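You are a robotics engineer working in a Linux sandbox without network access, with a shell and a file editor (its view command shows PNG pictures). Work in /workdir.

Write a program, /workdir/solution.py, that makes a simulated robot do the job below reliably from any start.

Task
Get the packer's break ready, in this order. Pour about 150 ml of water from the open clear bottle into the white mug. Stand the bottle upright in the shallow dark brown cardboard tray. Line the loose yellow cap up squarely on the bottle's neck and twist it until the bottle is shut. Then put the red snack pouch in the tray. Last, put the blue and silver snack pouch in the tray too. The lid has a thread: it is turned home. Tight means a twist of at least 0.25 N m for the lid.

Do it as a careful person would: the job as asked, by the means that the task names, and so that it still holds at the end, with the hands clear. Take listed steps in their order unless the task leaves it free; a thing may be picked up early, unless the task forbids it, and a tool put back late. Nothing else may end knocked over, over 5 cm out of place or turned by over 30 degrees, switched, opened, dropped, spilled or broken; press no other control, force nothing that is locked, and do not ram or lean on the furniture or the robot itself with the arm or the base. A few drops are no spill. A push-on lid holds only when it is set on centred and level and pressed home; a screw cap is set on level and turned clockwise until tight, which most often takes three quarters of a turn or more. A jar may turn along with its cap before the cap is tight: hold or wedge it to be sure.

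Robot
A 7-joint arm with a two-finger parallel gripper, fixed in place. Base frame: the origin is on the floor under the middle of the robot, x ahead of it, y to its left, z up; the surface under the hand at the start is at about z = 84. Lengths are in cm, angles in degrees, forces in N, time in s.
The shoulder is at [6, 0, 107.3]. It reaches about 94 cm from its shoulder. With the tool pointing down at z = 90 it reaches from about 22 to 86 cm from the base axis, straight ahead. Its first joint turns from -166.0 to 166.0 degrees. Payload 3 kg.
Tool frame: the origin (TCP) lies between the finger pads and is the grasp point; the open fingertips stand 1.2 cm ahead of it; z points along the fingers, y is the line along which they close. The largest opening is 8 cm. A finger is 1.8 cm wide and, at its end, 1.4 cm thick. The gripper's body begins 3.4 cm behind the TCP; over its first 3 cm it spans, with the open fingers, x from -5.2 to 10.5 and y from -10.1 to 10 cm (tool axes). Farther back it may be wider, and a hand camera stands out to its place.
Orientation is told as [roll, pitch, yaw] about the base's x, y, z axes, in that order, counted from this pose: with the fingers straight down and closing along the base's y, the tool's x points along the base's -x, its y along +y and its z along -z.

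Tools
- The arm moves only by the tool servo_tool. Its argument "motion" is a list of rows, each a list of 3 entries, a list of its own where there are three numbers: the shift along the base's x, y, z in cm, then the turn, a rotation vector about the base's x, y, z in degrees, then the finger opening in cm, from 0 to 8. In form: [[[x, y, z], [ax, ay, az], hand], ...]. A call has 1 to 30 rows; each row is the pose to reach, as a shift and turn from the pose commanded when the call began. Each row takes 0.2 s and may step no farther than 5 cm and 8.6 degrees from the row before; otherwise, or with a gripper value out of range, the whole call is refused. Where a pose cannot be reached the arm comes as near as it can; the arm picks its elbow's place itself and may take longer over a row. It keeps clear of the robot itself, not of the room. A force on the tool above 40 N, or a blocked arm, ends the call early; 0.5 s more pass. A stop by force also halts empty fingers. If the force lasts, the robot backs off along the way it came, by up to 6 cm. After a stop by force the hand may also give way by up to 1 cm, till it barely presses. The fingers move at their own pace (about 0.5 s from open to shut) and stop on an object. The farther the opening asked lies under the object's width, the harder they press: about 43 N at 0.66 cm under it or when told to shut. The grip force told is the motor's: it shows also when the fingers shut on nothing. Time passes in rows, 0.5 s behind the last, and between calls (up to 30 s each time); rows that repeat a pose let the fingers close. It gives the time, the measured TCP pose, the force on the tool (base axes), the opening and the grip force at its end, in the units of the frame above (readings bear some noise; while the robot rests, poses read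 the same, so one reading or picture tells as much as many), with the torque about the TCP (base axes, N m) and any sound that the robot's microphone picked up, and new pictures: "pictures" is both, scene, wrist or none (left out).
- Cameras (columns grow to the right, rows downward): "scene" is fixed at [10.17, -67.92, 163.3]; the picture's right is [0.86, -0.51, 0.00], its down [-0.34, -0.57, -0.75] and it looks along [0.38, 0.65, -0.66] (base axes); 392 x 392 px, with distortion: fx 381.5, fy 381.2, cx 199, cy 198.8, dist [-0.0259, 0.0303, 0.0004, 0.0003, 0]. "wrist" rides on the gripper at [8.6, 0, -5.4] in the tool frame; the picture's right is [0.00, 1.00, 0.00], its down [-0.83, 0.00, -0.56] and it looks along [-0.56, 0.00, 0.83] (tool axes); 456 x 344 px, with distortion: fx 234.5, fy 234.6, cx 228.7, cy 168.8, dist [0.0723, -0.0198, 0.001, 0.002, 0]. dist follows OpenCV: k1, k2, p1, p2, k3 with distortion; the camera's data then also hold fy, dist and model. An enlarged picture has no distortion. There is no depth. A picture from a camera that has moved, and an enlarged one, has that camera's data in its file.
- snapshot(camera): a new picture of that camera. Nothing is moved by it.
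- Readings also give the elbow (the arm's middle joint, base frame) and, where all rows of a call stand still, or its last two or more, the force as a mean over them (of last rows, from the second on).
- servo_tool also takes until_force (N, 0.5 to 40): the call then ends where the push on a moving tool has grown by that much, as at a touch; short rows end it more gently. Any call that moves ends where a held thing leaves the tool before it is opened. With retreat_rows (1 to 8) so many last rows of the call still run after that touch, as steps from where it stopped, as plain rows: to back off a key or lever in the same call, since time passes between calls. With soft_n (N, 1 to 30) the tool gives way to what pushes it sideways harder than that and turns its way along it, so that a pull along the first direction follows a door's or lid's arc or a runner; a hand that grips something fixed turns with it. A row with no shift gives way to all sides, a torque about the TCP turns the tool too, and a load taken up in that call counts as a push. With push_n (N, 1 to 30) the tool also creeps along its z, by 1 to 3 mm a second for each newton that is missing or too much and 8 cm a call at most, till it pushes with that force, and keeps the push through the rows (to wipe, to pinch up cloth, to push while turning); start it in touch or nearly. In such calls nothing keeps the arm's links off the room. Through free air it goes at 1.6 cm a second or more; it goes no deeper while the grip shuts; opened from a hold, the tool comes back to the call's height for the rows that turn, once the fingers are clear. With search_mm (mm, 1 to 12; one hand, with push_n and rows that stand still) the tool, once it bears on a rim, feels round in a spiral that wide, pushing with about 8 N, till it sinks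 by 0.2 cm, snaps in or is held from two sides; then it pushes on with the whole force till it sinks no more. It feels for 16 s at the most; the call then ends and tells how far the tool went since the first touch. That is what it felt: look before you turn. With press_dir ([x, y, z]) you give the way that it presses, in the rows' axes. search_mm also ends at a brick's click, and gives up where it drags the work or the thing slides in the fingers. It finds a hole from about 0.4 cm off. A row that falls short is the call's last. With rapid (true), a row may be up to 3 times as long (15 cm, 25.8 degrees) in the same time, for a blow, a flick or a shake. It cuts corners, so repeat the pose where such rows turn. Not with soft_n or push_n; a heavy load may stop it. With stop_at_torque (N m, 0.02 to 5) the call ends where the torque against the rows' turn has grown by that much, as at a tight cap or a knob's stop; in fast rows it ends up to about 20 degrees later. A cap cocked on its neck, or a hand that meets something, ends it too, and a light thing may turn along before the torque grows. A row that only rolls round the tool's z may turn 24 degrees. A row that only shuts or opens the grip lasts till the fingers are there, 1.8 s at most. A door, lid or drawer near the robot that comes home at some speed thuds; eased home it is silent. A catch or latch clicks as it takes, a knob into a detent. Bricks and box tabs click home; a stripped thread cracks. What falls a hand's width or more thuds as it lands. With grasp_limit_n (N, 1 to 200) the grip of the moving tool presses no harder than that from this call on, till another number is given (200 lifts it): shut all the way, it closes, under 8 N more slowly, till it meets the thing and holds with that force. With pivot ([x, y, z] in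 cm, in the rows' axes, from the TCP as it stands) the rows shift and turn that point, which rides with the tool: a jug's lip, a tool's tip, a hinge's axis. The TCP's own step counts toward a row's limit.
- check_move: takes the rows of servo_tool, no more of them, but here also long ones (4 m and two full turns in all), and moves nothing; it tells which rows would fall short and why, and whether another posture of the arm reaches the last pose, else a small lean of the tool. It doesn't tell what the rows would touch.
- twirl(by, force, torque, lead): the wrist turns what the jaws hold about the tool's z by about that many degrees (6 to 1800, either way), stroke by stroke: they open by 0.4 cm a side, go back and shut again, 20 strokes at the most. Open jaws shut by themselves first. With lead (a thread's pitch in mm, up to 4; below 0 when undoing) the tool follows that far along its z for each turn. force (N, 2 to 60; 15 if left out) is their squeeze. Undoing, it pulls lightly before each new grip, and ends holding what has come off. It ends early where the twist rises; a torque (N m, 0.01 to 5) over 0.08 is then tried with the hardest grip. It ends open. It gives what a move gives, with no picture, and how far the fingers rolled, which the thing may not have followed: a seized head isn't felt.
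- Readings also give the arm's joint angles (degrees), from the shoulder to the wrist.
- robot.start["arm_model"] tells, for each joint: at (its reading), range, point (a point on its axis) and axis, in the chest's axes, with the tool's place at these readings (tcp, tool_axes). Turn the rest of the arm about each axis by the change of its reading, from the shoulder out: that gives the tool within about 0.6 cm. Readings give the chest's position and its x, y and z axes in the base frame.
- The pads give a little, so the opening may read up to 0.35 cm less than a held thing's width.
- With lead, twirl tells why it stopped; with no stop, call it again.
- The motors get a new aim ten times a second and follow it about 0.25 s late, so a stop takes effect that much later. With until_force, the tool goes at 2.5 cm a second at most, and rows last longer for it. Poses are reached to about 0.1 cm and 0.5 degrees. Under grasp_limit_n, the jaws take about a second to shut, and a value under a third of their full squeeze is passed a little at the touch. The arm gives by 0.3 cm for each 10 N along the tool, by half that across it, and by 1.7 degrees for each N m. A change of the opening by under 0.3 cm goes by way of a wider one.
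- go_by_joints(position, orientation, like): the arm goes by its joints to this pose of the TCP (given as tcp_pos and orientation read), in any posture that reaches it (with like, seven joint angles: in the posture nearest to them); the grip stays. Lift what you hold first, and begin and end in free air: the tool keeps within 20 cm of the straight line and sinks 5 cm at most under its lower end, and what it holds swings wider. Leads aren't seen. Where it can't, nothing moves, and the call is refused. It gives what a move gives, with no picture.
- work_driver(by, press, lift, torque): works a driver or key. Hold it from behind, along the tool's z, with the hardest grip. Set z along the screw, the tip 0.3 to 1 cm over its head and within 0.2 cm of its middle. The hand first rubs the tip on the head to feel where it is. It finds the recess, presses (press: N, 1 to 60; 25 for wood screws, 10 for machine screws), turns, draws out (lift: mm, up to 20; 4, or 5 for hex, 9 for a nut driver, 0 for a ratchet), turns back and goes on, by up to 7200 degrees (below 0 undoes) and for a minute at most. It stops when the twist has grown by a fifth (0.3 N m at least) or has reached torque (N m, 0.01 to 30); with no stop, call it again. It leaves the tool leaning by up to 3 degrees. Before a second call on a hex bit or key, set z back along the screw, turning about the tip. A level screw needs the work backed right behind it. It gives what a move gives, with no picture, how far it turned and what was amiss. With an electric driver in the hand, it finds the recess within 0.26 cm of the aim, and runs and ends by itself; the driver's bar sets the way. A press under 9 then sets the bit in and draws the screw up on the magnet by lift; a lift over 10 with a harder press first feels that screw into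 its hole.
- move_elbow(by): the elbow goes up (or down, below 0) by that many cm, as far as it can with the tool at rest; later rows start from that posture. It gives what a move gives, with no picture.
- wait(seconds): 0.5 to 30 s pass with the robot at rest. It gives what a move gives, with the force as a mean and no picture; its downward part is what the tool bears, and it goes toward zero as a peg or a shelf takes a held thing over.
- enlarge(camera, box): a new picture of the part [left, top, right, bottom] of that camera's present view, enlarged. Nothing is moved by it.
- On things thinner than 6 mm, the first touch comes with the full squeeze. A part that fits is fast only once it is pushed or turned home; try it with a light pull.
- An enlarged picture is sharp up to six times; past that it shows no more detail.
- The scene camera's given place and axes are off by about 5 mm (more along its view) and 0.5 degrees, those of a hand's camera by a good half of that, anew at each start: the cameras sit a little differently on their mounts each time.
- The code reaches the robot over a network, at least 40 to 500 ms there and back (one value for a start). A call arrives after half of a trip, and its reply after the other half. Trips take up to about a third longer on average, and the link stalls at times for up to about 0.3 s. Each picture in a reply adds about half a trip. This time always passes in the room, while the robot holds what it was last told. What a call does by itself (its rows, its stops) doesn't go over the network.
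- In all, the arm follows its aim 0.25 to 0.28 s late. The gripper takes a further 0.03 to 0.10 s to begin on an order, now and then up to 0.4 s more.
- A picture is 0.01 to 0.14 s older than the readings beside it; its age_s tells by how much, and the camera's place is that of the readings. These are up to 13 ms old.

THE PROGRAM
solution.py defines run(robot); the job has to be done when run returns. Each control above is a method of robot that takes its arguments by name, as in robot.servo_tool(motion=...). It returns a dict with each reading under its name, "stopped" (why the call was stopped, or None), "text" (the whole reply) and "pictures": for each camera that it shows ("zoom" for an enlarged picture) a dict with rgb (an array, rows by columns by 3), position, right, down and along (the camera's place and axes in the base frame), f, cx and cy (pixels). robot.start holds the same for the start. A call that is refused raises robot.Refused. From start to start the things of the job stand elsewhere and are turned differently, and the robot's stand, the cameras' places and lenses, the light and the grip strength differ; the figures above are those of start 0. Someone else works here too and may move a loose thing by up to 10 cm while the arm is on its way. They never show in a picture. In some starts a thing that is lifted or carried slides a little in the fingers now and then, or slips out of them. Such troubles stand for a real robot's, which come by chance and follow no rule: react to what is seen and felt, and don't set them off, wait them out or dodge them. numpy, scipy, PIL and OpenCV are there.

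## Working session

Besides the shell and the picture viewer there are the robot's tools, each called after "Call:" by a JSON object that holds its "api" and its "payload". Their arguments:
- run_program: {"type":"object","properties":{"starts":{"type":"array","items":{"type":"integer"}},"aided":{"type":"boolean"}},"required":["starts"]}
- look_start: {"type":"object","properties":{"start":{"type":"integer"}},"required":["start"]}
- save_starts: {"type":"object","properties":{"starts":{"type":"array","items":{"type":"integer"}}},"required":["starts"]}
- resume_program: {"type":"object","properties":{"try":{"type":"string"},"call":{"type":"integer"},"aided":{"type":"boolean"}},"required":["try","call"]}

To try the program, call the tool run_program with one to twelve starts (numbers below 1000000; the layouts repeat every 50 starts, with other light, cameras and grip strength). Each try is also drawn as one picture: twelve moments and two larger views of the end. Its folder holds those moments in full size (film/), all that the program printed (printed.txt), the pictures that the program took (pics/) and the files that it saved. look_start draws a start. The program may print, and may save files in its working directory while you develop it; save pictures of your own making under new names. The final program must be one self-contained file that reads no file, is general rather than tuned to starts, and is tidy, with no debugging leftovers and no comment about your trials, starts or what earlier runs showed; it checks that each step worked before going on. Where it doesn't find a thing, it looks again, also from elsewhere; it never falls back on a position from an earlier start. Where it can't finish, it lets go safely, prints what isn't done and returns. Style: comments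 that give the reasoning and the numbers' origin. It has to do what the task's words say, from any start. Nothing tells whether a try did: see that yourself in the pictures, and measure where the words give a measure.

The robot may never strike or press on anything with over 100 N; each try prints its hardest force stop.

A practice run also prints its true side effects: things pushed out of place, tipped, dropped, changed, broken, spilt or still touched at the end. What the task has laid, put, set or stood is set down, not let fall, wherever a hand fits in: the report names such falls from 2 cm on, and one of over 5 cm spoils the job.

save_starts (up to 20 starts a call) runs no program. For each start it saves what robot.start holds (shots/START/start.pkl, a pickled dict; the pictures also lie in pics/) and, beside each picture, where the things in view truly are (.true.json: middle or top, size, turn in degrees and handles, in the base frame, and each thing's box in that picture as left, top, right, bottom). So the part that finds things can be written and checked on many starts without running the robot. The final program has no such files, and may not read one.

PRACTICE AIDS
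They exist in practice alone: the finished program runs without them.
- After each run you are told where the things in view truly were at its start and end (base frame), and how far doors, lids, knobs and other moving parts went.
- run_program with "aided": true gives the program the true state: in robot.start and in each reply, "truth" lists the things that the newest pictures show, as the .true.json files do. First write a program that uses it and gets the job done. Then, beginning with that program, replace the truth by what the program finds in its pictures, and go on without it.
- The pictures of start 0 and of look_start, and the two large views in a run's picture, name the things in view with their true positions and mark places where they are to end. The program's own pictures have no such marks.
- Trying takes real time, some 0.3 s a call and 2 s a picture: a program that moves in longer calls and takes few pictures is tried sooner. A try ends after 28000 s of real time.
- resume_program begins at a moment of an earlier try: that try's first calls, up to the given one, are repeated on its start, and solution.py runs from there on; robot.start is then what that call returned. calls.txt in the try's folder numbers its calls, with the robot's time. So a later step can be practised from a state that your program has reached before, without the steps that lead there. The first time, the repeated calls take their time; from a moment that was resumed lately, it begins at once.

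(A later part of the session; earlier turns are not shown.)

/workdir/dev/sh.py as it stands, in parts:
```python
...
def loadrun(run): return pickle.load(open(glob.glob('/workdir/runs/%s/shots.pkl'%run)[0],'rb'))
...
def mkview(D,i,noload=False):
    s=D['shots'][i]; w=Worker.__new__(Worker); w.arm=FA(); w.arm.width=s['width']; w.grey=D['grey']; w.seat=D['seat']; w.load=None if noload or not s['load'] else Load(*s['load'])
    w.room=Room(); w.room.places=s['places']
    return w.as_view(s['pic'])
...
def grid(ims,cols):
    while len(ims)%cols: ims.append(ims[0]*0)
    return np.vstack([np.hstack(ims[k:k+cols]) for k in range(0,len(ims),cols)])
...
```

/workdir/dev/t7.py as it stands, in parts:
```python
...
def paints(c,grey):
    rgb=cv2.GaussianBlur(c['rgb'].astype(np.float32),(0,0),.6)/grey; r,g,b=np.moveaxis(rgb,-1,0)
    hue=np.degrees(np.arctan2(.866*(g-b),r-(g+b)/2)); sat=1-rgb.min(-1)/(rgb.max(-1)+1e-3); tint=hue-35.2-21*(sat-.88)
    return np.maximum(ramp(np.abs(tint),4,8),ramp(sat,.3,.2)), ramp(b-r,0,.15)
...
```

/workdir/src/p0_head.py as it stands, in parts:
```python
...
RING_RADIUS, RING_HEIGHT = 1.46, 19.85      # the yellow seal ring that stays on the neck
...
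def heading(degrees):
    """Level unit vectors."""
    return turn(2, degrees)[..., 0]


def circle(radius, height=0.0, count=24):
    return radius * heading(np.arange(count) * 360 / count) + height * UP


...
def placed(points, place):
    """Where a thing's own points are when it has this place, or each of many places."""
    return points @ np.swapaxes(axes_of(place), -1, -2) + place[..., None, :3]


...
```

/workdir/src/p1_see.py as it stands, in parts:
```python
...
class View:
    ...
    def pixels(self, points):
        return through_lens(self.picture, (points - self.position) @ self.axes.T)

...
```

```bash
cd /workdir; for s in 0 10 2; do echo == $s; sed -n '/pour_water/,/come off/p' runs/017_start$s/log.txt | cut -c1-260; done; echo == 30; sed -n '/pour_water/,/screw_cap/p' runs/017_start30/log.txt | cut -c1-260
```

```text
== 0
  205 pour_water() -> None  
  205  take(bottle,f) -> None w6.01 sq42 foot[-11.74   0.04   0.35] bottle[45.1, -32.8, 110.2] y-134 t1 
  210   go([28]) -> Plan(1.5 None q[  74   31  -66  140 -132   53    2])  
<tra 0.76 #22>  211  inspect(tray) -> False [ 88.29   1.98  84.   116.49   0.  ] ERR -0.01 -0.02 0 
<tra 1.00 #22>  211  scene_place(tray) -> [ 88.11   1.46  84.   117.08   0.  ]  
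  211  corner_costs() -> {(1, 1):5.91,(1, -1):5.00,(-1, 1):5.07,(-1, -1):300.00}  cpu13
  229  go([59]) -> Plan(8.4 ((-1,1),-15) q[  39   47  -56   76 -153   14   11])  
<tra 1.00 #22>  229  scene_place(tray) -> [ 88.01   1.59  84.   -63.33   0.  ]  
  232   in_hand(bottle:180/90,2.50) -> [88.98 -2.67 92.14  0.    0.  ] ERR -0.12 0.33 0 tilt1 bottle[89.1, -3.0, 102.5] y-73 t1 
  232  check_hold() -> None w6.00 sq43 foot[-11.49  -0.3    0.15] bottle[89.1, -3.0, 102.5] y-73 t1 
  237  set_down(10) -> 84.75 w6.00 sq43 foot[-11.49  -0.3    0.15] bottle[89.5, -3.4, 95.1] y-73 t1 
  243  set_down(1.20) -> 84.75 w5.99 sq43 foot[-11.49  -0.3    0.15] bottle[88.6, -5.8, 95.1] y-73 t1 
  253   go([101]) -> Plan(0.5 None q[   9   37  -16   60   -8   54 -148])  
<bot 1.16 #25>  255  inspect(bottle) -> False [88.58 -6.09 84.4   0.    0.  ] ERR 0.08 -0.09 0 
  258   go([94]) -> Plan(0.4 None q[  13   44  -13   61  -21   55 -121])  
<tra 0.78 #27>  260  inspect(tray) -> False [ 88.23   1.05  84.   116.24   0.  ] ERR -0.07 -0.05 0 
  260 stand_bottle() -> None  cpu14
  265    go([91]) -> Plan(0.4 (cap:180/34,-105) q[-19  -9  43 132 -21  78 -44])  
<cap 1.00 #28>  266    still_there(cap) -> True [46.89  9.7  84.    0.    0.  ] ERR -0.11 -0.30 0 
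<cap 1.00 #29>  270    still_there(cap) -> True [46.82  9.66 84.    0.    0.  ] ERR -0.18 -0.34 0 
<cap 1.00 #30>  272    still_there(cap) -> True [46.77  9.74 84.    0.    0.  ] ERR -0.23 -0.26 0 
  281   take(cap,f) -> None w3.08 sq42 foot[-0.8  -0.05  1.56] cap[46.7, 10.0, 96.6] y-90 t0 
  287   go([12]) -> Plan(2.6 (15,70) q[ -42   30   43   87  -12   39 -197])  
<bot 1.68 #31>  287   still_there(bottle) -> True [88.59 -5.99 84.4   0.    0.  ] ERR 0.09 0.01 0 
  290    in_hand(cap:180/34,0.80) -> [ 82.66  -7.66 105.97   0.     0.  ] ERR -0.34 0.04 0 cap[83.0, -7.7, 107.9] y30 t0 
  290   check_hold() -> None w3.08 sq43 foot[-2.   -0.08  2.23] cap[83.0, -7.7, 107.9] y30 t0 
<bot 1.46 #33>  290   still_there(bottle) -> True [88.64 -6.01 84.4   0.    0.  ] ERR 0.14 -0.01 0 
  297   set_down(1.70) -> 104.50 w3.08 sq43 foot[-2.   -0.08  2.23] cap[88.9, -6.0, 106.4] y30 t1 
  297  seat_cap() -> (15,70)  
   TURN [ 88.64  -6.41 107.47] F [0.03 0.2  5.46] [-0.1 -0.8  8.9] T [0.1, 0.1, -0.02] w 3.08 bottle[88.5, -5.5, 95.1] y-74 t3 cap[88.6, -6.3, 106.4] y-40 t1 rel 326 
   SOUND 306.90 heard thud
  310  in_hand(cap:180/34,1.00) -> None  cap[92.8, -16.4, 84.6] y101 t180 
PRINT Trouble: the cap has come off the neck
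== 10
  252 pour_water() -> None  cpu36
  252  take(bottle,f) -> None w6.11 sq20 foot[-11.84  -0.13   0.28] bottle[53.2, 24.8, 110.2] y138 t1 
  255   go([16]) -> Plan(1.2 None q[ 77  31   2 114 -75 101 -33])  
<tra 0.71 #52>  256  inspect(tray) -> False [62.35 50.18 84.   76.55  0.  ] ERR 0.15 0.18 0 
<tra 1.00 #52>  256  scene_place(tray) -> [62.27 49.65 84.   76.47  0.  ]  
  256  corner_costs() -> {(1, 1):4.25,(1, -1):5.06,(-1, 1):4.76,(-1, -1):4.45}  cpu24
  284  go([51]) -> Plan(6.5 ((-1,-1),-15) q[  43   21   10  103 -106   73  -55])  
<tra 0.90 #52>  284  scene_place(tray) -> [62.41 49.8  84.   75.22  0.  ]  
  286   in_hand(bottle:180/90,2.50) -> [61.7  45.05 92.05  0.    0.  ] ERR -0.70 0.15 0 bottle[62.4, 44.9, 102.4] y-163 t0 
  286  check_hold() -> None w6.11 sq20 foot[-11.7    0.07  -0.53] bottle[62.4, 44.9, 102.4] y-163 t0 
  291  set_down(10) -> 84.71 w6.11 sq20 foot[-11.7    0.07  -0.53] bottle[63.2, 45.0, 95.0] y-163 t0 
  296  set_down(1.20) -> 84.72 w6.11 sq20 foot[-11.7    0.07  -0.53] bottle[64.5, 42.8, 95.0] y-163 t0 
  304   go([180]) -> Plan(0.1 None q[   8   18   39   91  -42   55 -119])  
<bot 1.32 #55>  306  inspect(bottle) -> False [64.71 42.89 84.4   0.    0.  ] ERR 0.11 -0.01 0 
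  308   go([158]) -> Plan(0.6 None q[  9  43  58  78 -71  75 -90])  
<tra 0.74 #57>  310  inspect(tray) -> True [63.01 49.51 84.   79.69  0.  ] ERR 0.11 0.01 0 
  310 stand_bottle() -> None  cpu25
  314    go([85]) -> Plan(0.4 (cap:180/34,-60) q[ 57   4  22 118 -23  86 -33])  
<cap 1.00 #58>  315    still_there(cap) -> True [22.69 43.71 84.    0.    0.  ] ERR 0.09 -0.09 0 
<cap 1.00 #59>  318    still_there(cap) -> True [22.65 43.68 84.    0.    0.  ] ERR 0.05 -0.12 0 
<cap 1.00 #60>  320    still_there(cap) -> True [22.61 43.71 84.    0.    0.  ] ERR 0.01 -0.09 0 
  329   take(cap,f) -> None w3.11 sq20 foot[-0.73 -0.1   1.45] cap[22.6, 43.7, 96.7] y-45 t0 
  335   go([42]) -> Plan(1.1 (30,100) q[ -34   70  105  109  -92   75 -129])  
<bot 1.67 #61>  335   still_there(bottle) -> True [64.68 42.98 84.4   0.    0.  ] ERR 0.08 0.08 0 
  336    in_hand(cap:180/34,0.80) -> [ 59.8   39.8  106.19   0.     0.  ] ERR -0.10 -0.10 0 tilt1 cap[59.9, 39.9, 107.9] y45 t1 
  336   check_hold() -> None w3.11 sq20 foot[-1.45  0.06  2.18] cap[59.9, 39.9, 107.9] y45 t1 
<bot 1.54 #63>  336   still_there(bottle) -> True [64.64 42.95 84.4   0.    0.  ] ERR 0.04 0.05 0 
  343   set_down(1.70) -> 104.63 w3.11 sq20 foot[-1.45  0.06  2.18] cap[64.6, 43.0, 106.3] y45 t0 
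  343  seat_cap() -> (30,100)  
   TURN [ 64.55  43.   107.3 ] F [ 0.69 -0.38  7.68] [-0.2 -2.4 11.4] T [0.01, 0.16, 0.01] w 3.11 bottle[64.0, 43.5, 95.1] y-176 t4 cap[64.6, 42.9, 106.4] y-55 t2 rel 239 
   SOUND 354.80 heard thud
  359  in_hand(cap:180/34,1.00) -> None  cap[76.8, 29.5, 84.6] y-25 t0 
PRINT Trouble: the cap has come off the neck
== 2
  202 pour_water() -> None  cpu18
  202  take(bottle,f) -> None w5.99 sq27 foot[-11.87   0.02   0.47] bottle[48.5, 12.3, 110.1] y140 t1 
  205   go([18]) -> Plan(1.2 None q[ 51  34  25 113 -88 108 -34])  
<tra 0.89 #37>  207  inspect(tray) -> False [ 67.43  49.36  84.   -29.72   0.  ] ERR -0.07 -0.24 0 
<tra 0.82 #37>  207  scene_place(tray) -> [ 68.01  50.59  84.   -29.72   0.  ]  
  207  corner_costs() -> {(1, 1):5.09,(1, -1):4.25,(-1, 1):4.47,(-1, -1):4.23}  cpu25
  235  go([46]) -> Plan(6.5 ((1,-1),-15) q[  24   35   29   88 -117   75  -61])  
<tra 0.69 #37>  235  scene_place(tray) -> [ 67.13  49.11  84.   -29.53   0.  ]  
  238   go([18]) -> Plan(1.2 None q[ 51  34  25 113 -88 108 -34])  
<tra 0.91 #39>  240  inspect(tray) -> False [ 67.43  49.36  84.   -29.72   0.  ] ERR -0.07 -0.24 0 
<tra 0.82 #39>  240  scene_place(tray) -> [ 67.64  50.49  84.   -29.48   0.  ]  
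  240  corner_costs() -> {(1, 1):5.09,(1, -1):4.25,(-1, 1):4.47,(-1, -1):4.23}  cpu26
  268  go([46]) -> Plan(6.5 ((1,-1),-15) q[  24   35   29   88 -117   75  -61])  
<tra 0.69 #39>  268  scene_place(tray) -> [ 67.07  49.11  84.   -29.69   0.  ]  
  272   go([18]) -> Plan(1.2 None q[ 51  34  25 113 -88 108 -34])  
<tra 0.90 #41>  274  inspect(tray) -> False [ 67.43  49.36  84.   -29.72   0.  ] ERR -0.07 -0.24 0 
<tra 0.81 #41>  274  scene_place(tray) -> [ 67.63  50.5   84.   -29.48   0.  ]  
  274  corner_costs() -> {(1, 1):5.09,(1, -1):4.25,(-1, 1):4.47,(-1, -1):4.23}  cpu25
  303  go([46]) -> Plan(6.5 ((1,-1),-15) q[  24   35   29   88 -117   75  -61])  
<tra 0.66 #41>  303  scene_place(tray) -> [ 67.08  49.16  84.   -29.81   0.  ]  
  308   go([18]) -> Plan(1.2 None q[ 51  34  25 113 -88 108 -34])  
<tra 0.90 #43>  309  inspect(tray) -> False [ 67.43  49.36  84.   -29.72   0.  ] ERR -0.07 -0.24 0 
<tra 0.80 #43>  309  scene_place(tray) -> [ 67.83  50.55  84.   -28.98   0.  ]  
  309  corner_costs() -> {(1, 1):5.09,(1, -1):4.25,(-1, 1):4.47,(-1, -1):4.23}  cpu25
  338  go([46]) -> Plan(6.5 ((1,-1),-15) q[  24   35   29   88 -117   75  -61])  
<tra 0.67 #43>  338  scene_place(tray) -> [ 67.28  49.31  84.   -29.5    0.  ]  
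  340   in_hand(bottle:180/90,2.50) -> [69.78 45.59 92.04  0.    0.  ] ERR -1.02 -0.11 0 bottle[70.8, 45.7, 102.3] y-150 t0 
  340  check_hold() -> None w5.93 sq27 foot[-11.77   0.37  -0.7 ] bottle[70.8, 45.7, 102.3] y-150 t0 
  344  set_down(10) -> 84.77 w5.93 sq27 foot[-11.77   0.37  -0.7 ] bottle[71.9, 45.9, 95.0] y-150 t0 
  350  set_down(1.20) -> 84.76 w5.93 sq27 foot[-11.77   0.37  -0.7 ] bottle[72.6, 43.5, 95.0] y-150 t0 
  357   go([119]) -> Plan(0.2 None q[  27   28   14   73  -33   56 -129])  
<bot 1.33 #46>  359  inspect(bottle) -> True [72.69 43.4  84.4   0.    0.  ] ERR 0.09 -0.10 0 
  361   go([136]) -> Plan(0.4 None q[  20   36   30   77  -51   54 -113])  
<tra 0.77 #48>  363  inspect(tray) -> False [ 68.23  48.78  84.   -29.72   0.  ] ERR -0.07 -0.12 0 
  363 stand_bottle() -> None  cpu102
  366    go([81]) -> Plan(0.4 (cap:180/34,-45) q[ 68   0  13 124 -28  79 -44])  
<cap 1.00 #49>  367    still_there(cap) -> True [22.62 43.73 84.    0.    0.  ] ERR 0.02 -0.07 0 
<cap 1.00 #50>  370    still_there(cap) -> True [22.66 43.61 84.    0.    0.  ] ERR 0.06 -0.19 0 
<cap 1.00 #51>  372    still_there(cap) -> True [22.62 43.69 84.    0.    0.  ] ERR 0.02 -0.11 0 
  380   take(cap,f) -> None w3.04 sq27 foot[-0.75  0.08  1.51] cap[22.6, 43.7, 96.6] y-45 t0 
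  386   go([17]) -> Plan(2.2 (30,70) q[  43   16  -10   99    1   31 -177])  
<bot 1.72 #52>  386   still_there(bottle) -> True [72.73 43.43 84.4   0.    0.  ] ERR 0.13 -0.07 0 
  388    in_hand(cap:180/34,0.80) -> [ 67.75  40.47 106.31   0.     0.  ] ERR -0.05 -0.13 0 cap[67.8, 40.6, 107.9] y30 t0 
  388   check_hold() -> None w3.04 sq27 foot[-1.46  0.14  2.14] cap[67.8, 40.6, 107.9] y30 t0 
<bot 1.53 #54>  388   still_there(bottle) -> True [72.75 43.47 84.4   0.    0.  ] ERR 0.15 -0.03 0 
  394   set_down(1.70) -> 104.73 w3.04 sq27 foot[-1.46  0.14  2.14] cap[72.8, 43.7, 106.3] y30 t0 
  394  seat_cap() -> (30,70)  
   TURN [ 72.82  43.54 107.4 ] F [ 0.28 -0.04  5.53] [ 0.3 -0.8  8.8] T [-0.01, 0.11, 0.01] w 3.04 bottle[72.3, 43.9, 95.1] y-151 t3 cap[72.9, 43.5, 106.4] y-40 t0 rel 249 
  406  in_hand(cap:180/34,1.00) -> [ 73.22  42.3  104.05   0.     0.  ] ERR 0.02 -0.70 0 tilt42 cap[73.2, 43.0, 105.8] y-38 t42 
   TURN [ 72.88  42.43 106.61] F [ 0.52 -0.43  6.58] [-0.7 -0.3  9.7] T [-0.09, 0.03, 0.04] w 3.21 bottle[74.2, 43.0, 95.2] y162 t5 cap[73.2, 42.1, 105.8] y-91 t34 rel 253 
  420  in_hand(cap:180/34,1.00) -> [ 74.57  43.11 103.51   0.     0.  ] ERR -0.13 0.11 0 tilt43 cap[74.7, 43.0, 105.7] y-66 t43 
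   TURN [ 74.48  43.36 106.5 ] F [ 0.45 -0.18  6.4 ] [-0.8  1.4  9.1] T [0.02, -0.01, 0.09] w 3.23 bottle[75.7, 43.6, 95.1] y106 t3 cap[74.6, 43.2, 105.8] y-136 t44 rel 242 
   SOUND 431.70 heard thud
  435  in_hand(cap:180/34,1.00) -> None  cap[68.2, 42.9, 84.6] y-9 t180 
PRINT Trouble: the cap has come off the neck
== 30
  204 pour_water() -> None  
  204  take(bottle,f) -> None w5.99 sq38 foot[-11.87   0.12   0.5 ] bottle[27.5, 25.8, 110.1] y133 t0 
  207   go([6]) -> Plan(1.3 None q[  75   19   22  136 -115   85  -27])  
<tra 0.80 #22>  209  inspect(tray) -> False [43.26 50.24 84.   59.01  0.  ] ERR -0.24 -0.16 0 
<tra 1.00 #22>  209  scene_place(tray) -> [42.17 49.97 84.   59.67  0.  ]  
  209  corner_costs() -> {(1, 1):3.00,(1, -1):2.81,(-1, 1):2.36,(-1, -1):2.25}  cpu50
  248  go([121]) -> Plan(4.3 ((-1,1),120) q[-44  46  92 127  60  49  58])  
<tra 0.55 #22>  248  scene_place(tray) -> [35.52 39.34 84.   56.8   0.  ]  
  258   go([6]) -> Plan(1.3 None q[  75   19   22  136 -115   85  -27])  
<tra 0.84 #24>  260  inspect(tray) -> False [43.26 50.24 84.   59.01  0.  ] ERR -0.24 -0.16 0 
<tra 1.00 #24>  260  scene_place(tray) -> [42.14 50.08 84.   58.89  0.  ]  
  260  corner_costs() -> {(1, 1):3.00,(1, -1):2.81,(-1, 1):2.36,(-1, -1):2.25}  cpu49
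  299  go([121]) -> Plan(4.3 ((-1,1),120) q[-44  46  92 127  60  49  58])  
<tra 0.51 #24>  299  scene_place(tray) -> [35.57 39.34 84.   58.1   0.  ]  
  308   go([6]) -> Plan(1.3 None q[  75   19   22  136 -115   85  -27])  
<tra 0.84 #26>  310  inspect(tray) -> False [43.26 50.24 84.   59.01  0.  ] ERR -0.24 -0.16 0 
<tra 1.00 #26>  310  scene_place(tray) -> [42.23 50.07 84.   59.02  0.  ]  
  310  corner_costs() -> {(1, 1):3.00,(1, -1):2.81,(-1, 1):2.36,(-1, -1):2.25}  cpu46
  349  go([121]) -> Plan(4.3 ((-1,1),120) q[-44  46  92 127  60  49  58])  
<tra 0.56 #26>  349  scene_place(tray) -> [35.4  39.53 84.   54.38  0.  ]  
  358   go([6]) -> Plan(1.3 None q[  75   19   22  136 -115   85  -27])  
<tra 0.79 #28>  360  inspect(tray) -> False [43.26 50.24 84.   59.01  0.  ] ERR -0.24 -0.16 0 
<tra 1.00 #28>  360  scene_place(tray) -> [42.22 50.11 84.   58.94  0.  ]  
  360  corner_costs() -> {(1, 1):3.00,(1, -1):2.81,(-1, 1):2.36,(-1, -1):2.25}  cpu48
  399  go([121]) -> Plan(4.3 ((-1,1),120) q[-44  46  92 127  60  49  58])  
<tra 0.55 #28>  399  scene_place(tray) -> [35.25 39.17 84.   56.64  0.  ]  
  401   in_hand(bottle:180/90,2.50) -> [39.49 46.59 91.79  0.    0.  ] ERR 0.09 0.19 0 tilt1 bottle[39.4, 46.4, 102.2] y-32 t1 
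  401  check_hold() -> None w5.99 sq38 foot[-11.97   0.2    0.32] bottle[39.4, 46.4, 102.2] y-32 t1 
  407  set_down(10) -> 84.64 w5.99 sq38 foot[-11.97   0.2    0.32] bottle[39.6, 46.6, 95.1] y-32 t1 
  412  set_down(1.20) -> 84.62 w6.01 sq38 foot[-11.97   0.2    0.32] bottle[37.1, 46.0, 95.1] y-32 t1 
  419   go([236]) -> Plan(0.1 None q[-19  27  79  92   6  91  75])  
<bot 1.24 #31>  421  inspect(bottle) -> False [37.18 45.96 84.4   0.    0.  ] ERR -0.12 -0.04 0 
  424   go([210]) -> Plan(0.4 None q[ 5 32 51 87  7 85 68])  
<tra 0.65 #33>  427  inspect(tray) -> False [42.92 49.79 84.   59.22  0.  ] ERR -0.08 -0.21 0 
  427 stand_bottle() -> None  cpu197
  431    go([69]) -> Plan(0.5 (cap:180/34,-120) q[  4  19  76 115  -5  92  26])  
<cap 1.00 #34>  432    still_there(cap) -> True [15.6  43.67 84.    0.    0.  ] ERR 0.10 -0.13 0 
<cap 1.00 #35>  436    still_there(cap) -> True [15.64 43.67 84.    0.    0.  ] ERR 0.14 -0.13 0 
<cap 1.00 #36>  438    still_there(cap) -> True [15.6  43.66 84.    0.    0.  ] ERR 0.10 -0.14 0 
  447   take(cap,f) -> None w3.04 sq39 foot[-0.72 -0.02  1.48] cap[15.6, 43.8, 96.7] y-45 t0 
  450   go([167]) -> Plan(0.2 (-75,100) q[ 46  29  32  71 -32 114 -32])  
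<bot 1.24 #37>  450   still_there(bottle) -> True [37.31 45.86 84.4   0.    0.  ] ERR 0.01 -0.14 0 
  452    in_hand(cap:180/34,0.80) -> [ 35.63  51.35 106.6    0.     0.  ] ERR 0.03 -0.05 0 cap[35.6, 51.4, 107.9] y0 t0 
  452   check_hold() -> None w3.04 sq38 foot[-1.11 -0.01  1.98] cap[35.6, 51.4, 107.9] y0 t0 
<bot 1.17 #39>  452   still_there(bottle) -> True [37.32 45.83 84.4   0.    0.  ] ERR 0.02 -0.17 0 
  460   set_down(1.70) -> 104.49 w3.04 sq39 foot[-1.11 -0.01  1.98] cap[37.2, 45.9, 105.8] y0 t0 
  460  seat_cap() -> (-75,100)  
   TURN [ 37.4   45.82 106.52] F [ 0.4  -1.24  9.24] [0.2 1.  7.3] T [0.03, -0.01, 0.01] w 3.04 bottle[37.3, 45.9, 95.0] y-33 t0 cap[37.3, 45.8, 105.6] y-100 t0 rel 67 
  476  in_hand(cap:180/34,1.00) -> [ 37.4   45.71 104.5    0.     0.  ] ERR 0.10 -0.19 0 cap[37.3, 45.9, 105.6] y-100 t0 
   TURN [ 37.64  45.73 106.49] F [-0.21 -0.85  6.58] [0.8 0.8 7.4] T [0.0, -0.07, -0.01] w 3.03 bottle[37.7, 45.8, 95.0] y-43 t0 cap[37.7, 45.7, 105.5] y160 t1 rel 157 
  495  in_hand(cap:180/34,1.00) -> [ 37.79  45.72 104.39   0.     0.  ] ERR 0.09 -0.18 0 cap[37.7, 45.9, 105.5] y160 t0 
   TURN [ 38.12  45.67 106.47] F [-0.39 -1.31  8.73] [0.7 1.3 7.2] T [-0.09, 0.03, 0.02] w 3.03 bottle[38.2, 45.7, 95.0] y-86 t0 cap[38.1, 45.7, 105.4] y61 t0 rel 213 
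  514  in_hand(cap:180/34,1.00) -> [ 38.24  45.51 104.29   0.     0.  ] ERR 0.04 -0.19 0 cap[38.2, 45.7, 105.4] y60 t0 
   SHORT 519.10 [ 38.19  45.79 106.51] [ 38.16  45.66 105.3 ] [ 37.4  20.4  30.1  94.2 -29.7  96.9 -32.4]
   TURN [ 37.89  45.53 106.48] F [ 2.9 -2.  29.8] [ 0.   1.1 32.3] T [-0.19, 0.04, 0.23] w 3.05 bottle[37.9, 45.6, 95.0] y-176 t0 cap[37.9, 45.5, 105.4] y-39 t0 rel 223 
   SHORT 532.60 [ 38.09  45.39 106.52] [ 38.24  45.51 107.77] [30.2 17.7 18.7 96.6 17.5 91.4 40.8]
  538  in_hand(cap:180/34,1.00) -> [ 38.    45.41 104.34   0.     0.  ] ERR 0.10 -0.19 0 cap[37.9, 45.6, 105.4] y-40 t0 
   SHORT 542.90 [ 37.93  45.72 106.49] [ 37.91  45.6  105.33] [ 37.4  20.   30.3  94.7 -29.6  96.7 -32.2]
   TURN [ 37.68  45.54 106.48] F [ 3.7 -0.5 27.1] [ 5.2  2.4 28.5] T [-0.03, -0.26, 0.29] w 3.08 bottle[37.8, 45.5, 95.0] y88 t1 cap[37.7, 45.5, 105.4] y-139 t0 rel 227 
   SHORT 557.40 [ 37.95  45.43 106.5 ] [ 38.34  45.55 107.62] [30.2 17.6 18.9 96.7 17.4 91.4 40.9]
  563  in_hand(cap:180/34,1.00) -> [ 37.94  45.42 104.24   0.     0.  ] ERR 0.04 -0.18 0 cap[37.9, 45.6, 105.4] y-139 t0 
   SHORT 567.50 [ 37.83  45.72 106.48] [ 37.83  45.62 105.31] [ 37.4  20.   30.3  94.7 -29.6  96.8 -32.1]
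   TURN [ 37.38  45.33 106.49] F [ 4.  -0.4 28.4] [ 4.9  0.2 29.6] T [-0.21, -0.22, 0.26] w 3.09 bottle[37.5, 45.3, 95.1] y-9 t1 cap[37.3, 45.4, 105.4] y122 t1 rel 229 
   SHORT 582.60 [ 37.71  45.25 106.5 ] [ 38.13  45.23 107.67] [30.  17.2 19.  97.3 17.8 91.4 40.6]
  588  in_hand(cap:180/34,1.00) -> [ 37.84  45.13 104.37   0.     0.  ] ERR 0.04 -0.17 0 cap[37.8, 45.3, 105.4] y121 t0 
   SHORT 592.70 [ 37.77  45.45 106.55] [ 37.81  45.33 105.35] [ 37.2  19.7  30.3  95.2 -29.3  96.9 -32. ]
   TURN [ 36.97  45.71 106.61] F [ 4.9 -0.6 30.9] [ 1.2 -0.2  3.1] T [0.07, 0.1, 0.04] w 3.04 bottle[37.2, 45.5, 95.1] y-23 t1 cap[37.0, 45.7, 105.4] y107 t1 rel 230 stopped in row 6: the torque grew by the amount asked; the commanded p
  604 screw_cap() -> None  
```

```bash
cd /workdir/dev
cat > t11.py <<'EOF'
from sh import *
ims=[]
for run,i,foot in (('017_start0',32,[-0.8,-0.05,1.56]),('017_start10',62,[-0.73,-0.1,1.45]),('017_start2',53,[-0.75,0.08,1.51]),('017_start30',38,[-0.72,-0.02,1.48])):
    D=loadrun(run); v=mkview(D,i); T=D['shots'][i]['T']; p=np.array([*T['cap']['centre'],0,0])-[0,0,.65,0,0]
    b=np.array([*T['bottle']['centre'][:2],84.4,0,0])
    for k in range(2):
        im=v.picture['rgb'] if k==0 else np.repeat((np.nan_to_num(v.paints['cap'],nan=.3)*255).astype(np.uint8)[...,None],3,2)
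        x0,y0,Z=165,90,3.5
        im=cv2.resize(im[y0:330,x0:295],None,fx=Z,fy=Z,interpolation=cv2.INTER_CUBIC)
        for pts,c in ((placed(circle(1.6,0),p),(255,0,0)),(placed(circle(1.6,1.3),p),(0,0,255)),(placed(circle(RING_RADIUS,RING_HEIGHT),b),(255,0,255))):
            for u in v.pixels(pts): cv2.circle(im,tuple(((u+.5-[x0,y0])*Z).astype(int)),1,c,-1)
        ims.append(im)
cv2.imwrite('t.png',grid(ims[::2]+ims[1::2],4)[...,::-1])
EOF
python3 t11.py
```

```text
(no output)
```

View /workdir/dev/t.png

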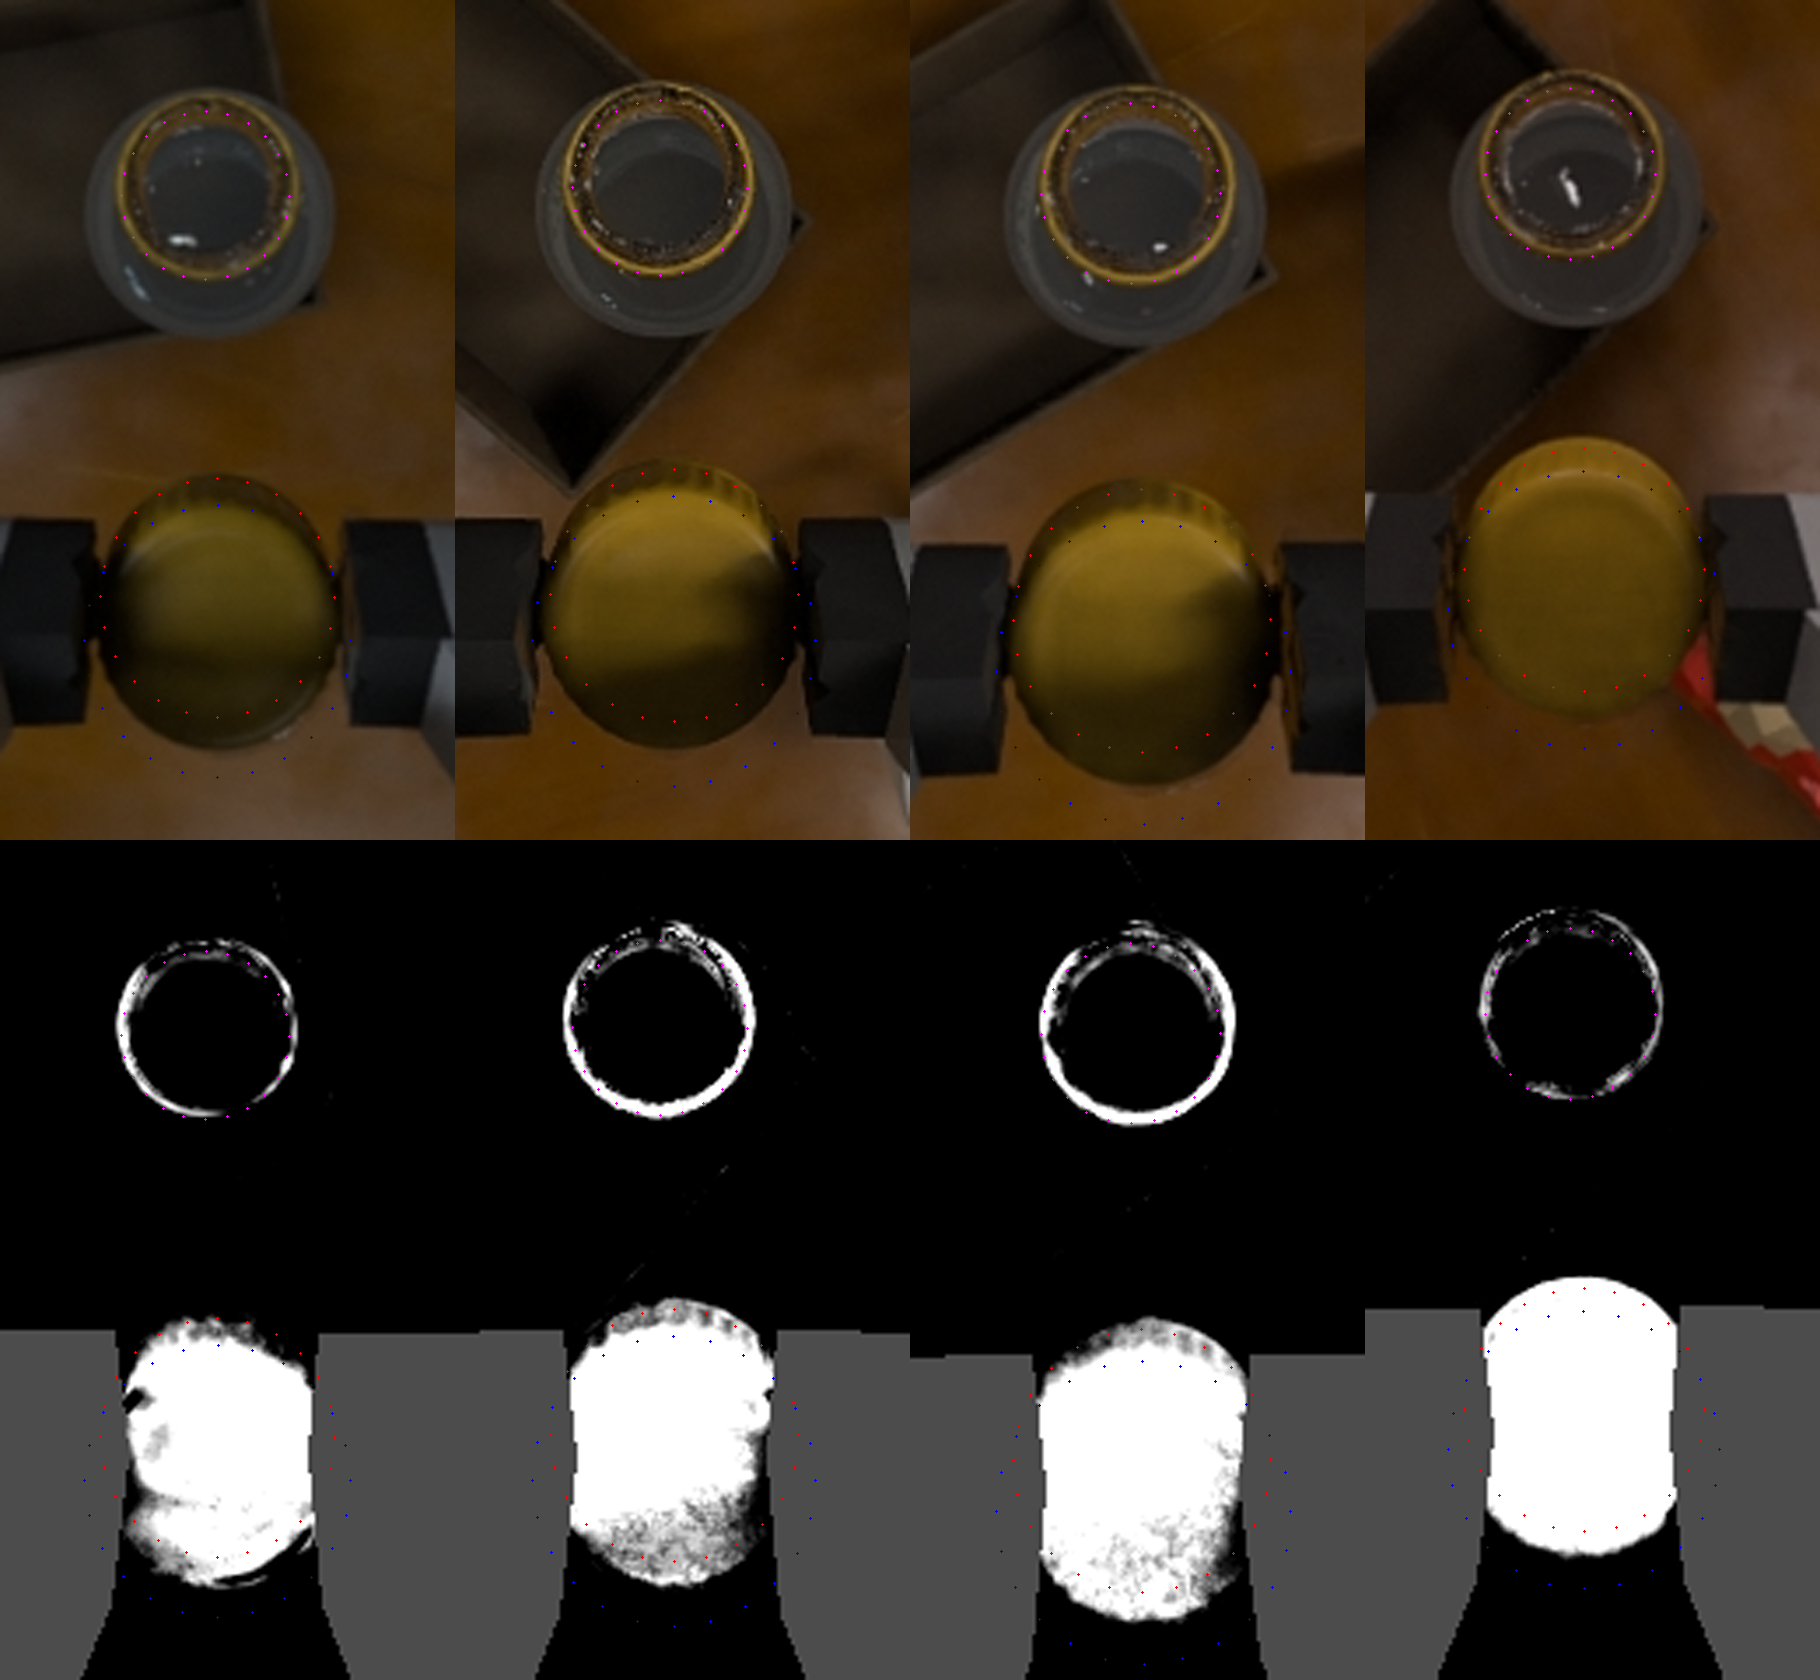

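```bash
cd /workdir && grep -h seat runs/01[4-7]*/log.txt | grep -v seat_cap | cut -c1-100; sed -n '/screw_cap/,$p' runs/017_start30/log.txt | cut -c1-170 | grep -v ' go(' | head -70; grep -n 'go(.*red' runs/017_start30/log.txt | cut -c1-120
```

```text
<bot 0.53 #14><mug 0.76 #14><tra 0.81 #14><cap 0.95 #14><red 0.79 #14><blu 1.21 #14>   39 survey([6]
<bot 0.47 #14><mug 0.79 #14><tra 0.79 #14><cap 0.89 #14><red 0.78 #14><blu 1.49 #14>   38 survey([6]
<bot 0.53 #14><mug 0.76 #14><tra 0.89 #14><cap 0.97 #14><red 0.79 #14><blu 1.21 #14>   39 survey([6]
<bot 0.71 #14><mug 0.78 #14><tra 0.91 #14><cap 0.97 #14><red 0.83 #14><blu 1.38 #14>   32 survey([6]
<bot 0.68 #29>   91    survey([1]) -> None seat [ 0.1  -0.12  0.14  0.08]
<bot 0.69 #44>  139    survey([1]) -> None seat [ 0.1  -0.12  0.14  0.08]
<bot 0.81 #14><mug 0.75 #14><tra 0.85 #14><cap 0.98 #14><red 0.82 #14><blu 1.43 #14>   31 survey([6]
<bot 0.77 #29>   90    survey([1]) -> None seat [-0.08 -0.26  0.6   0.47]
<bot 0.47 #14><mug 0.79 #14><tra 0.82 #14><cap 0.95 #14><red 0.78 #14><blu 1.48 #14>   38 survey([6]
<tra 0.81 #114> 1055   survey([1]) -> None seat [ 0.1   0.08 -0.18  0.15]
  604 screw_cap() -> None  
<tra 0.72 #47>  610  inspect(tray) -> True [43.04 49.32 84.   55.1   0.  ] ERR 0.04 -0.08 0 
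<red 0.70 #49>  615  inspect(red) -> True [ 27.26  60.7   84.   -69.16   0.  ] ERR 4.26 -1.80 50 tilt91 
<red 0.83 #50><red 0.66 #50>  639   still_there(red) -> True [ 27.36  59.94  84.   241.61   0.  ] ERR 4.36 -2.56 1 tilt91 
<red 0.87 #51><red 0.68 #51>  644   still_there(red) -> True [ 27.51  59.99  84.   250.7    0.  ] ERR 4.51 -2.51 10 tilt91 
<red 0.85 #52>  646   still_there(red) -> False [ 27.51  59.99  84.   250.7    0.  ] ERR 4.51 -2.51 10 tilt91 
<red 0.73 #54>  654   inspect(red) -> True [23.01 62.18 84.   86.27  0.  ] ERR 0.01 -0.32 -153 tilt91 
<red 0.83 #55><red 0.73 #55>  678   still_there(red) -> True [23.01 62.16 84.   86.8   0.  ] ERR 0.01 -0.34 -153 tilt91 
<red 0.82 #56>  682   still_there(red) -> False [23.01 62.16 84.   86.8   0.  ] ERR 0.01 -0.34 -153 tilt91 
<red 0.62 #58>  689   inspect(red) -> False [ 23.84  62.34  84.   -32.19   0.  ] ERR 0.84 -0.16 87 tilt91 
<red 0.75 #59>  712   still_there(red) -> False [ 23.84  62.34  84.   -32.19   0.  ] ERR 0.84 -0.16 87 tilt91 
<red 0.73 #61>  718   inspect(red) -> False [ 23.38  61.49  84.   110.92   0.  ] ERR 0.38 -1.01 -129 tilt91 
<red 0.82 #62>  737   still_there(red) -> False [ 23.38  61.49  84.   110.92   0.  ] ERR 0.38 -1.01 -129 tilt91 
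<red 0.70 #64>  743   inspect(red) -> False [23.88 61.57 84.   -0.61  0.  ] ERR 0.88 -0.93 119 tilt91 
<red 0.81 #65>  760   still_there(red) -> False [23.88 61.57 84.   -0.61  0.  ] ERR 0.88 -0.93 119 tilt91 
<red 0.70 #67>  767   inspect(red) -> False [24.02 61.5  84.    8.69  0.  ] ERR 1.02 -1.00 128 tilt91 
PRINT Trouble: the red is never where it was seen
<tra 0.74 #69>  776  inspect(tray) -> False [42.91 49.23 84.   56.16  0.  ] ERR -0.09 -0.17 1 
<red 0.71 #71>  780  inspect(red) -> True [ 25.85  60.73  84.   273.86   0.  ] ERR 2.85 -1.77 33 tilt91 
<red 0.79 #72>  798   still_there(red) -> False [ 25.85  60.73  84.   273.86   0.  ] ERR 2.85 -1.77 33 tilt91 
<red 0.72 #74>  805   inspect(red) -> False [ 26.51  60.44  84.   274.32   0.  ] ERR 3.51 -2.06 34 tilt91 
<red 0.83 #75><red 0.73 #75>  823   still_there(red) -> True [ 27.15  60.12  84.   260.41   0.  ] ERR 4.15 -2.38 20 tilt91 
<red 0.83 #76>  827   still_there(red) -> False [ 27.15  60.12  84.   260.41   0.  ] ERR 4.15 -2.38 20 tilt91 
<red 0.73 #78>  834   inspect(red) -> True [24.15 61.19 84.   83.61  0.  ] ERR 1.15 -1.31 -156 tilt91 
<red 0.93 #79>  850   still_there(red) -> False [24.15 61.19 84.   83.61  0.  ] ERR 1.15 -1.31 -156 tilt91 
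<red 0.70 #81>  856   inspect(red) -> False [23.98 61.52 84.   -0.93  0.  ] ERR 0.98 -0.98 119 tilt91 
<red 0.81 #82>  875   still_there(red) -> False [23.98 61.52 84.   -0.93  0.  ] ERR 0.98 -0.98 119 tilt91 
<red 0.71 #84>  882   inspect(red) -> True [ 27.36  59.98  84.   241.61   0.  ] ERR 4.36 -2.52 1 tilt91 
<red 0.79 #85><red 0.72 #85>  902   still_there(red) -> True [ 27.4   59.97  84.   241.69   0.  ] ERR 4.40 -2.53 1 tilt91 
<red 0.82 #86>  906   still_there(red) -> False [ 27.4   59.97  84.   241.69   0.  ] ERR 4.40 -2.53 1 tilt91 
<red 0.72 #88>  913   inspect(red) -> False [ 27.17  60.2   84.   272.77   0.  ] ERR 4.17 -2.30 32 tilt91 
PRINT Trouble: the red is never where it was seen
<tra 0.73 #90>  922  inspect(tray) -> False [42.89 49.26 84.   55.72  0.  ] ERR -0.11 -0.14 0 
<red 0.73 #92>  928  inspect(red) -> False [ 27.16  60.33  84.   276.79   0.  ] ERR 4.16 -2.17 36 tilt91 
<red 0.83 #93><red 0.74 #93>  945   still_there(red) -> True [ 27.42  59.89  84.   236.45   0.  ] ERR 4.42 -2.61 -3 tilt91 
<red 0.81 #94>  950   still_there(red) -> False [ 27.42  59.89  84.   236.45   0.  ] ERR 4.42 -2.61 -3 tilt91 
<red 0.72 #96>  957   inspect(red) -> False [ 27.4   59.91  84.   237.57   0.  ] ERR 4.40 -2.59 -2 tilt91 
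<red 0.92 #97><red 0.73 #97>  976   still_there(red) -> True [ 27.27  60.35  84.   279.71   0.  ] ERR 4.27 -2.15 39 tilt91 
<red 0.81 #98><red 0.69 #98>  981   still_there(red) -> True [ 27.58  60.06  84.   246.89   0.  ] ERR 4.58 -2.44 6 tilt91 
<red 0.87 #99><red 0.75 #99>  984   still_there(red) -> True [27.36 59.64 84.   39.84  0.  ] ERR 4.36 -2.86 159 tilt91 
PRINT Trouble: the red is not in the fingers
<tra 0.81 #114> 1055   survey([1]) -> None seat [ 0.1   0.08 -0.18  0.15]
     mug [29.99 26.2  84.   -2.59  0.  ] ERR -0.11 -0.03 1
     tray [42.81 49.22 84.   55.88  0.  ] ERR -0.19 -0.18 0
     blue [50.06  7.77 84.   78.97  0.  ] ERR -0.14 -0.03 0
     bottle [37.84 45.13 84.4   0.    0.  ] ERR -0.26 -0.07 0
     red [28.09 58.91 84.    0.    0.  ] ERR 5.09 -3.59 120 tilt91 
 1055  inspect(tray) -> True [42.81 49.22 84.   55.88  0.  ] ERR -0.19 -0.18 0 cpu18
<red 0.65 #116> 1065  inspect(red) -> False [ 27.69  59.61  84.   234.41   0.  ] ERR 4.69 -2.89 -5 tilt91 
<red 0.93 #117><red 0.73 #117> 1086   still_there(red) -> True [27.52 59.72 84.   61.89  0.  ] ERR 4.52 -2.78 -178 tilt91 
<red 0.85 #118> 1095   still_there(red) -> False [27.52 59.72 84.   61.89  0.  ] ERR 4.52 -2.78 -178 tilt91 
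<red 0.74 #120> 1102   inspect(red) -> False [ 27.38  59.96  84.   239.46   0.  ] ERR 4.38 -2.54 0 tilt91 
<red 0.93 #121><red 0.73 #121> 1121   still_there(red) -> True [ 27.49  60.23  84.   280.23   0.  ] ERR 4.49 -2.27 40 tilt91 
<red 0.91 #122><red 0.69 #122> 1126   still_there(red) -> True [ 27.47  59.92  84.   240.92   0.  ] ERR 4.47 -2.58 0 tilt91 
<red 0.85 #123><red 0.72 #123> 1129   still_there(red) -> True [ 26.71  59.38  84.   135.16   0.  ] ERR 3.71 -3.12 -104 tilt91 
PRINT Trouble: the red is not in the fingers
PRINT Not done: putting the red pouch in the tray, putting the blue pouch in the tray
99:  637   go([20]) -> Plan(7.2 (red:-90/55,0) q[ -2  26  99 121 -86  77 -70])  
105:  676   go([24]) -> Plan(7.0 (red:-90/38,0) q[ 90  39 -49  67  58 110  53])  
110:  710   go([20]) -> Plan(7.2 (red:90/0,0) q[78 15 -4 91  1 75 16])  
114:  736   go([24]) -> Plan(9.1 (red:-100/38,0) q[ 40  50  44  47   3 110  67])  
118:  759   go([24]) -> Plan(7.0 (red:90/0,0) q[ 20  26  66  91 -24  78  -1])  
127:  797   go([24]) -> Plan(7.2 (red:90/20,0) q[ 74  23 -12  79  22  90  57])  
131:  822   go([27]) -> Plan(7.1 (red:90/20,0) q[71 23 -9 78 20 90 56])  
136:  848   go([23]) -> Plan(7.0 (red:-90/38,0) q[ 65  28 -10  74  38  98  61])  
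140:  874   go([24]) -> Plan(7.0 (red:90/0,0) q[ 37  17  42  92 -12  75  -8])  
144:  901   go([24]) -> Plan(7.1 (red:90/20,0) q[ 99  16 -41  94  32  77  79])  
154:  944   go([26]) -> Plan(7.2 (red:90/20,0) q[42 26 30 77  5 89 62])  
159:  974   go([26]) -> Plan(7.0 (red:-90/20,0) q[ 29  43  77  79 -56 103 -47])  
176: 1085   go([24]) -> Plan(6.9 (red:-90/20,0) q[ 75  21   5  81 -20  87 -62])  
181: 1120   go([25]) -> Plan(7.0 (red:-90/20,0) q[ 28  48  83  79 -62 106 -47])  
```

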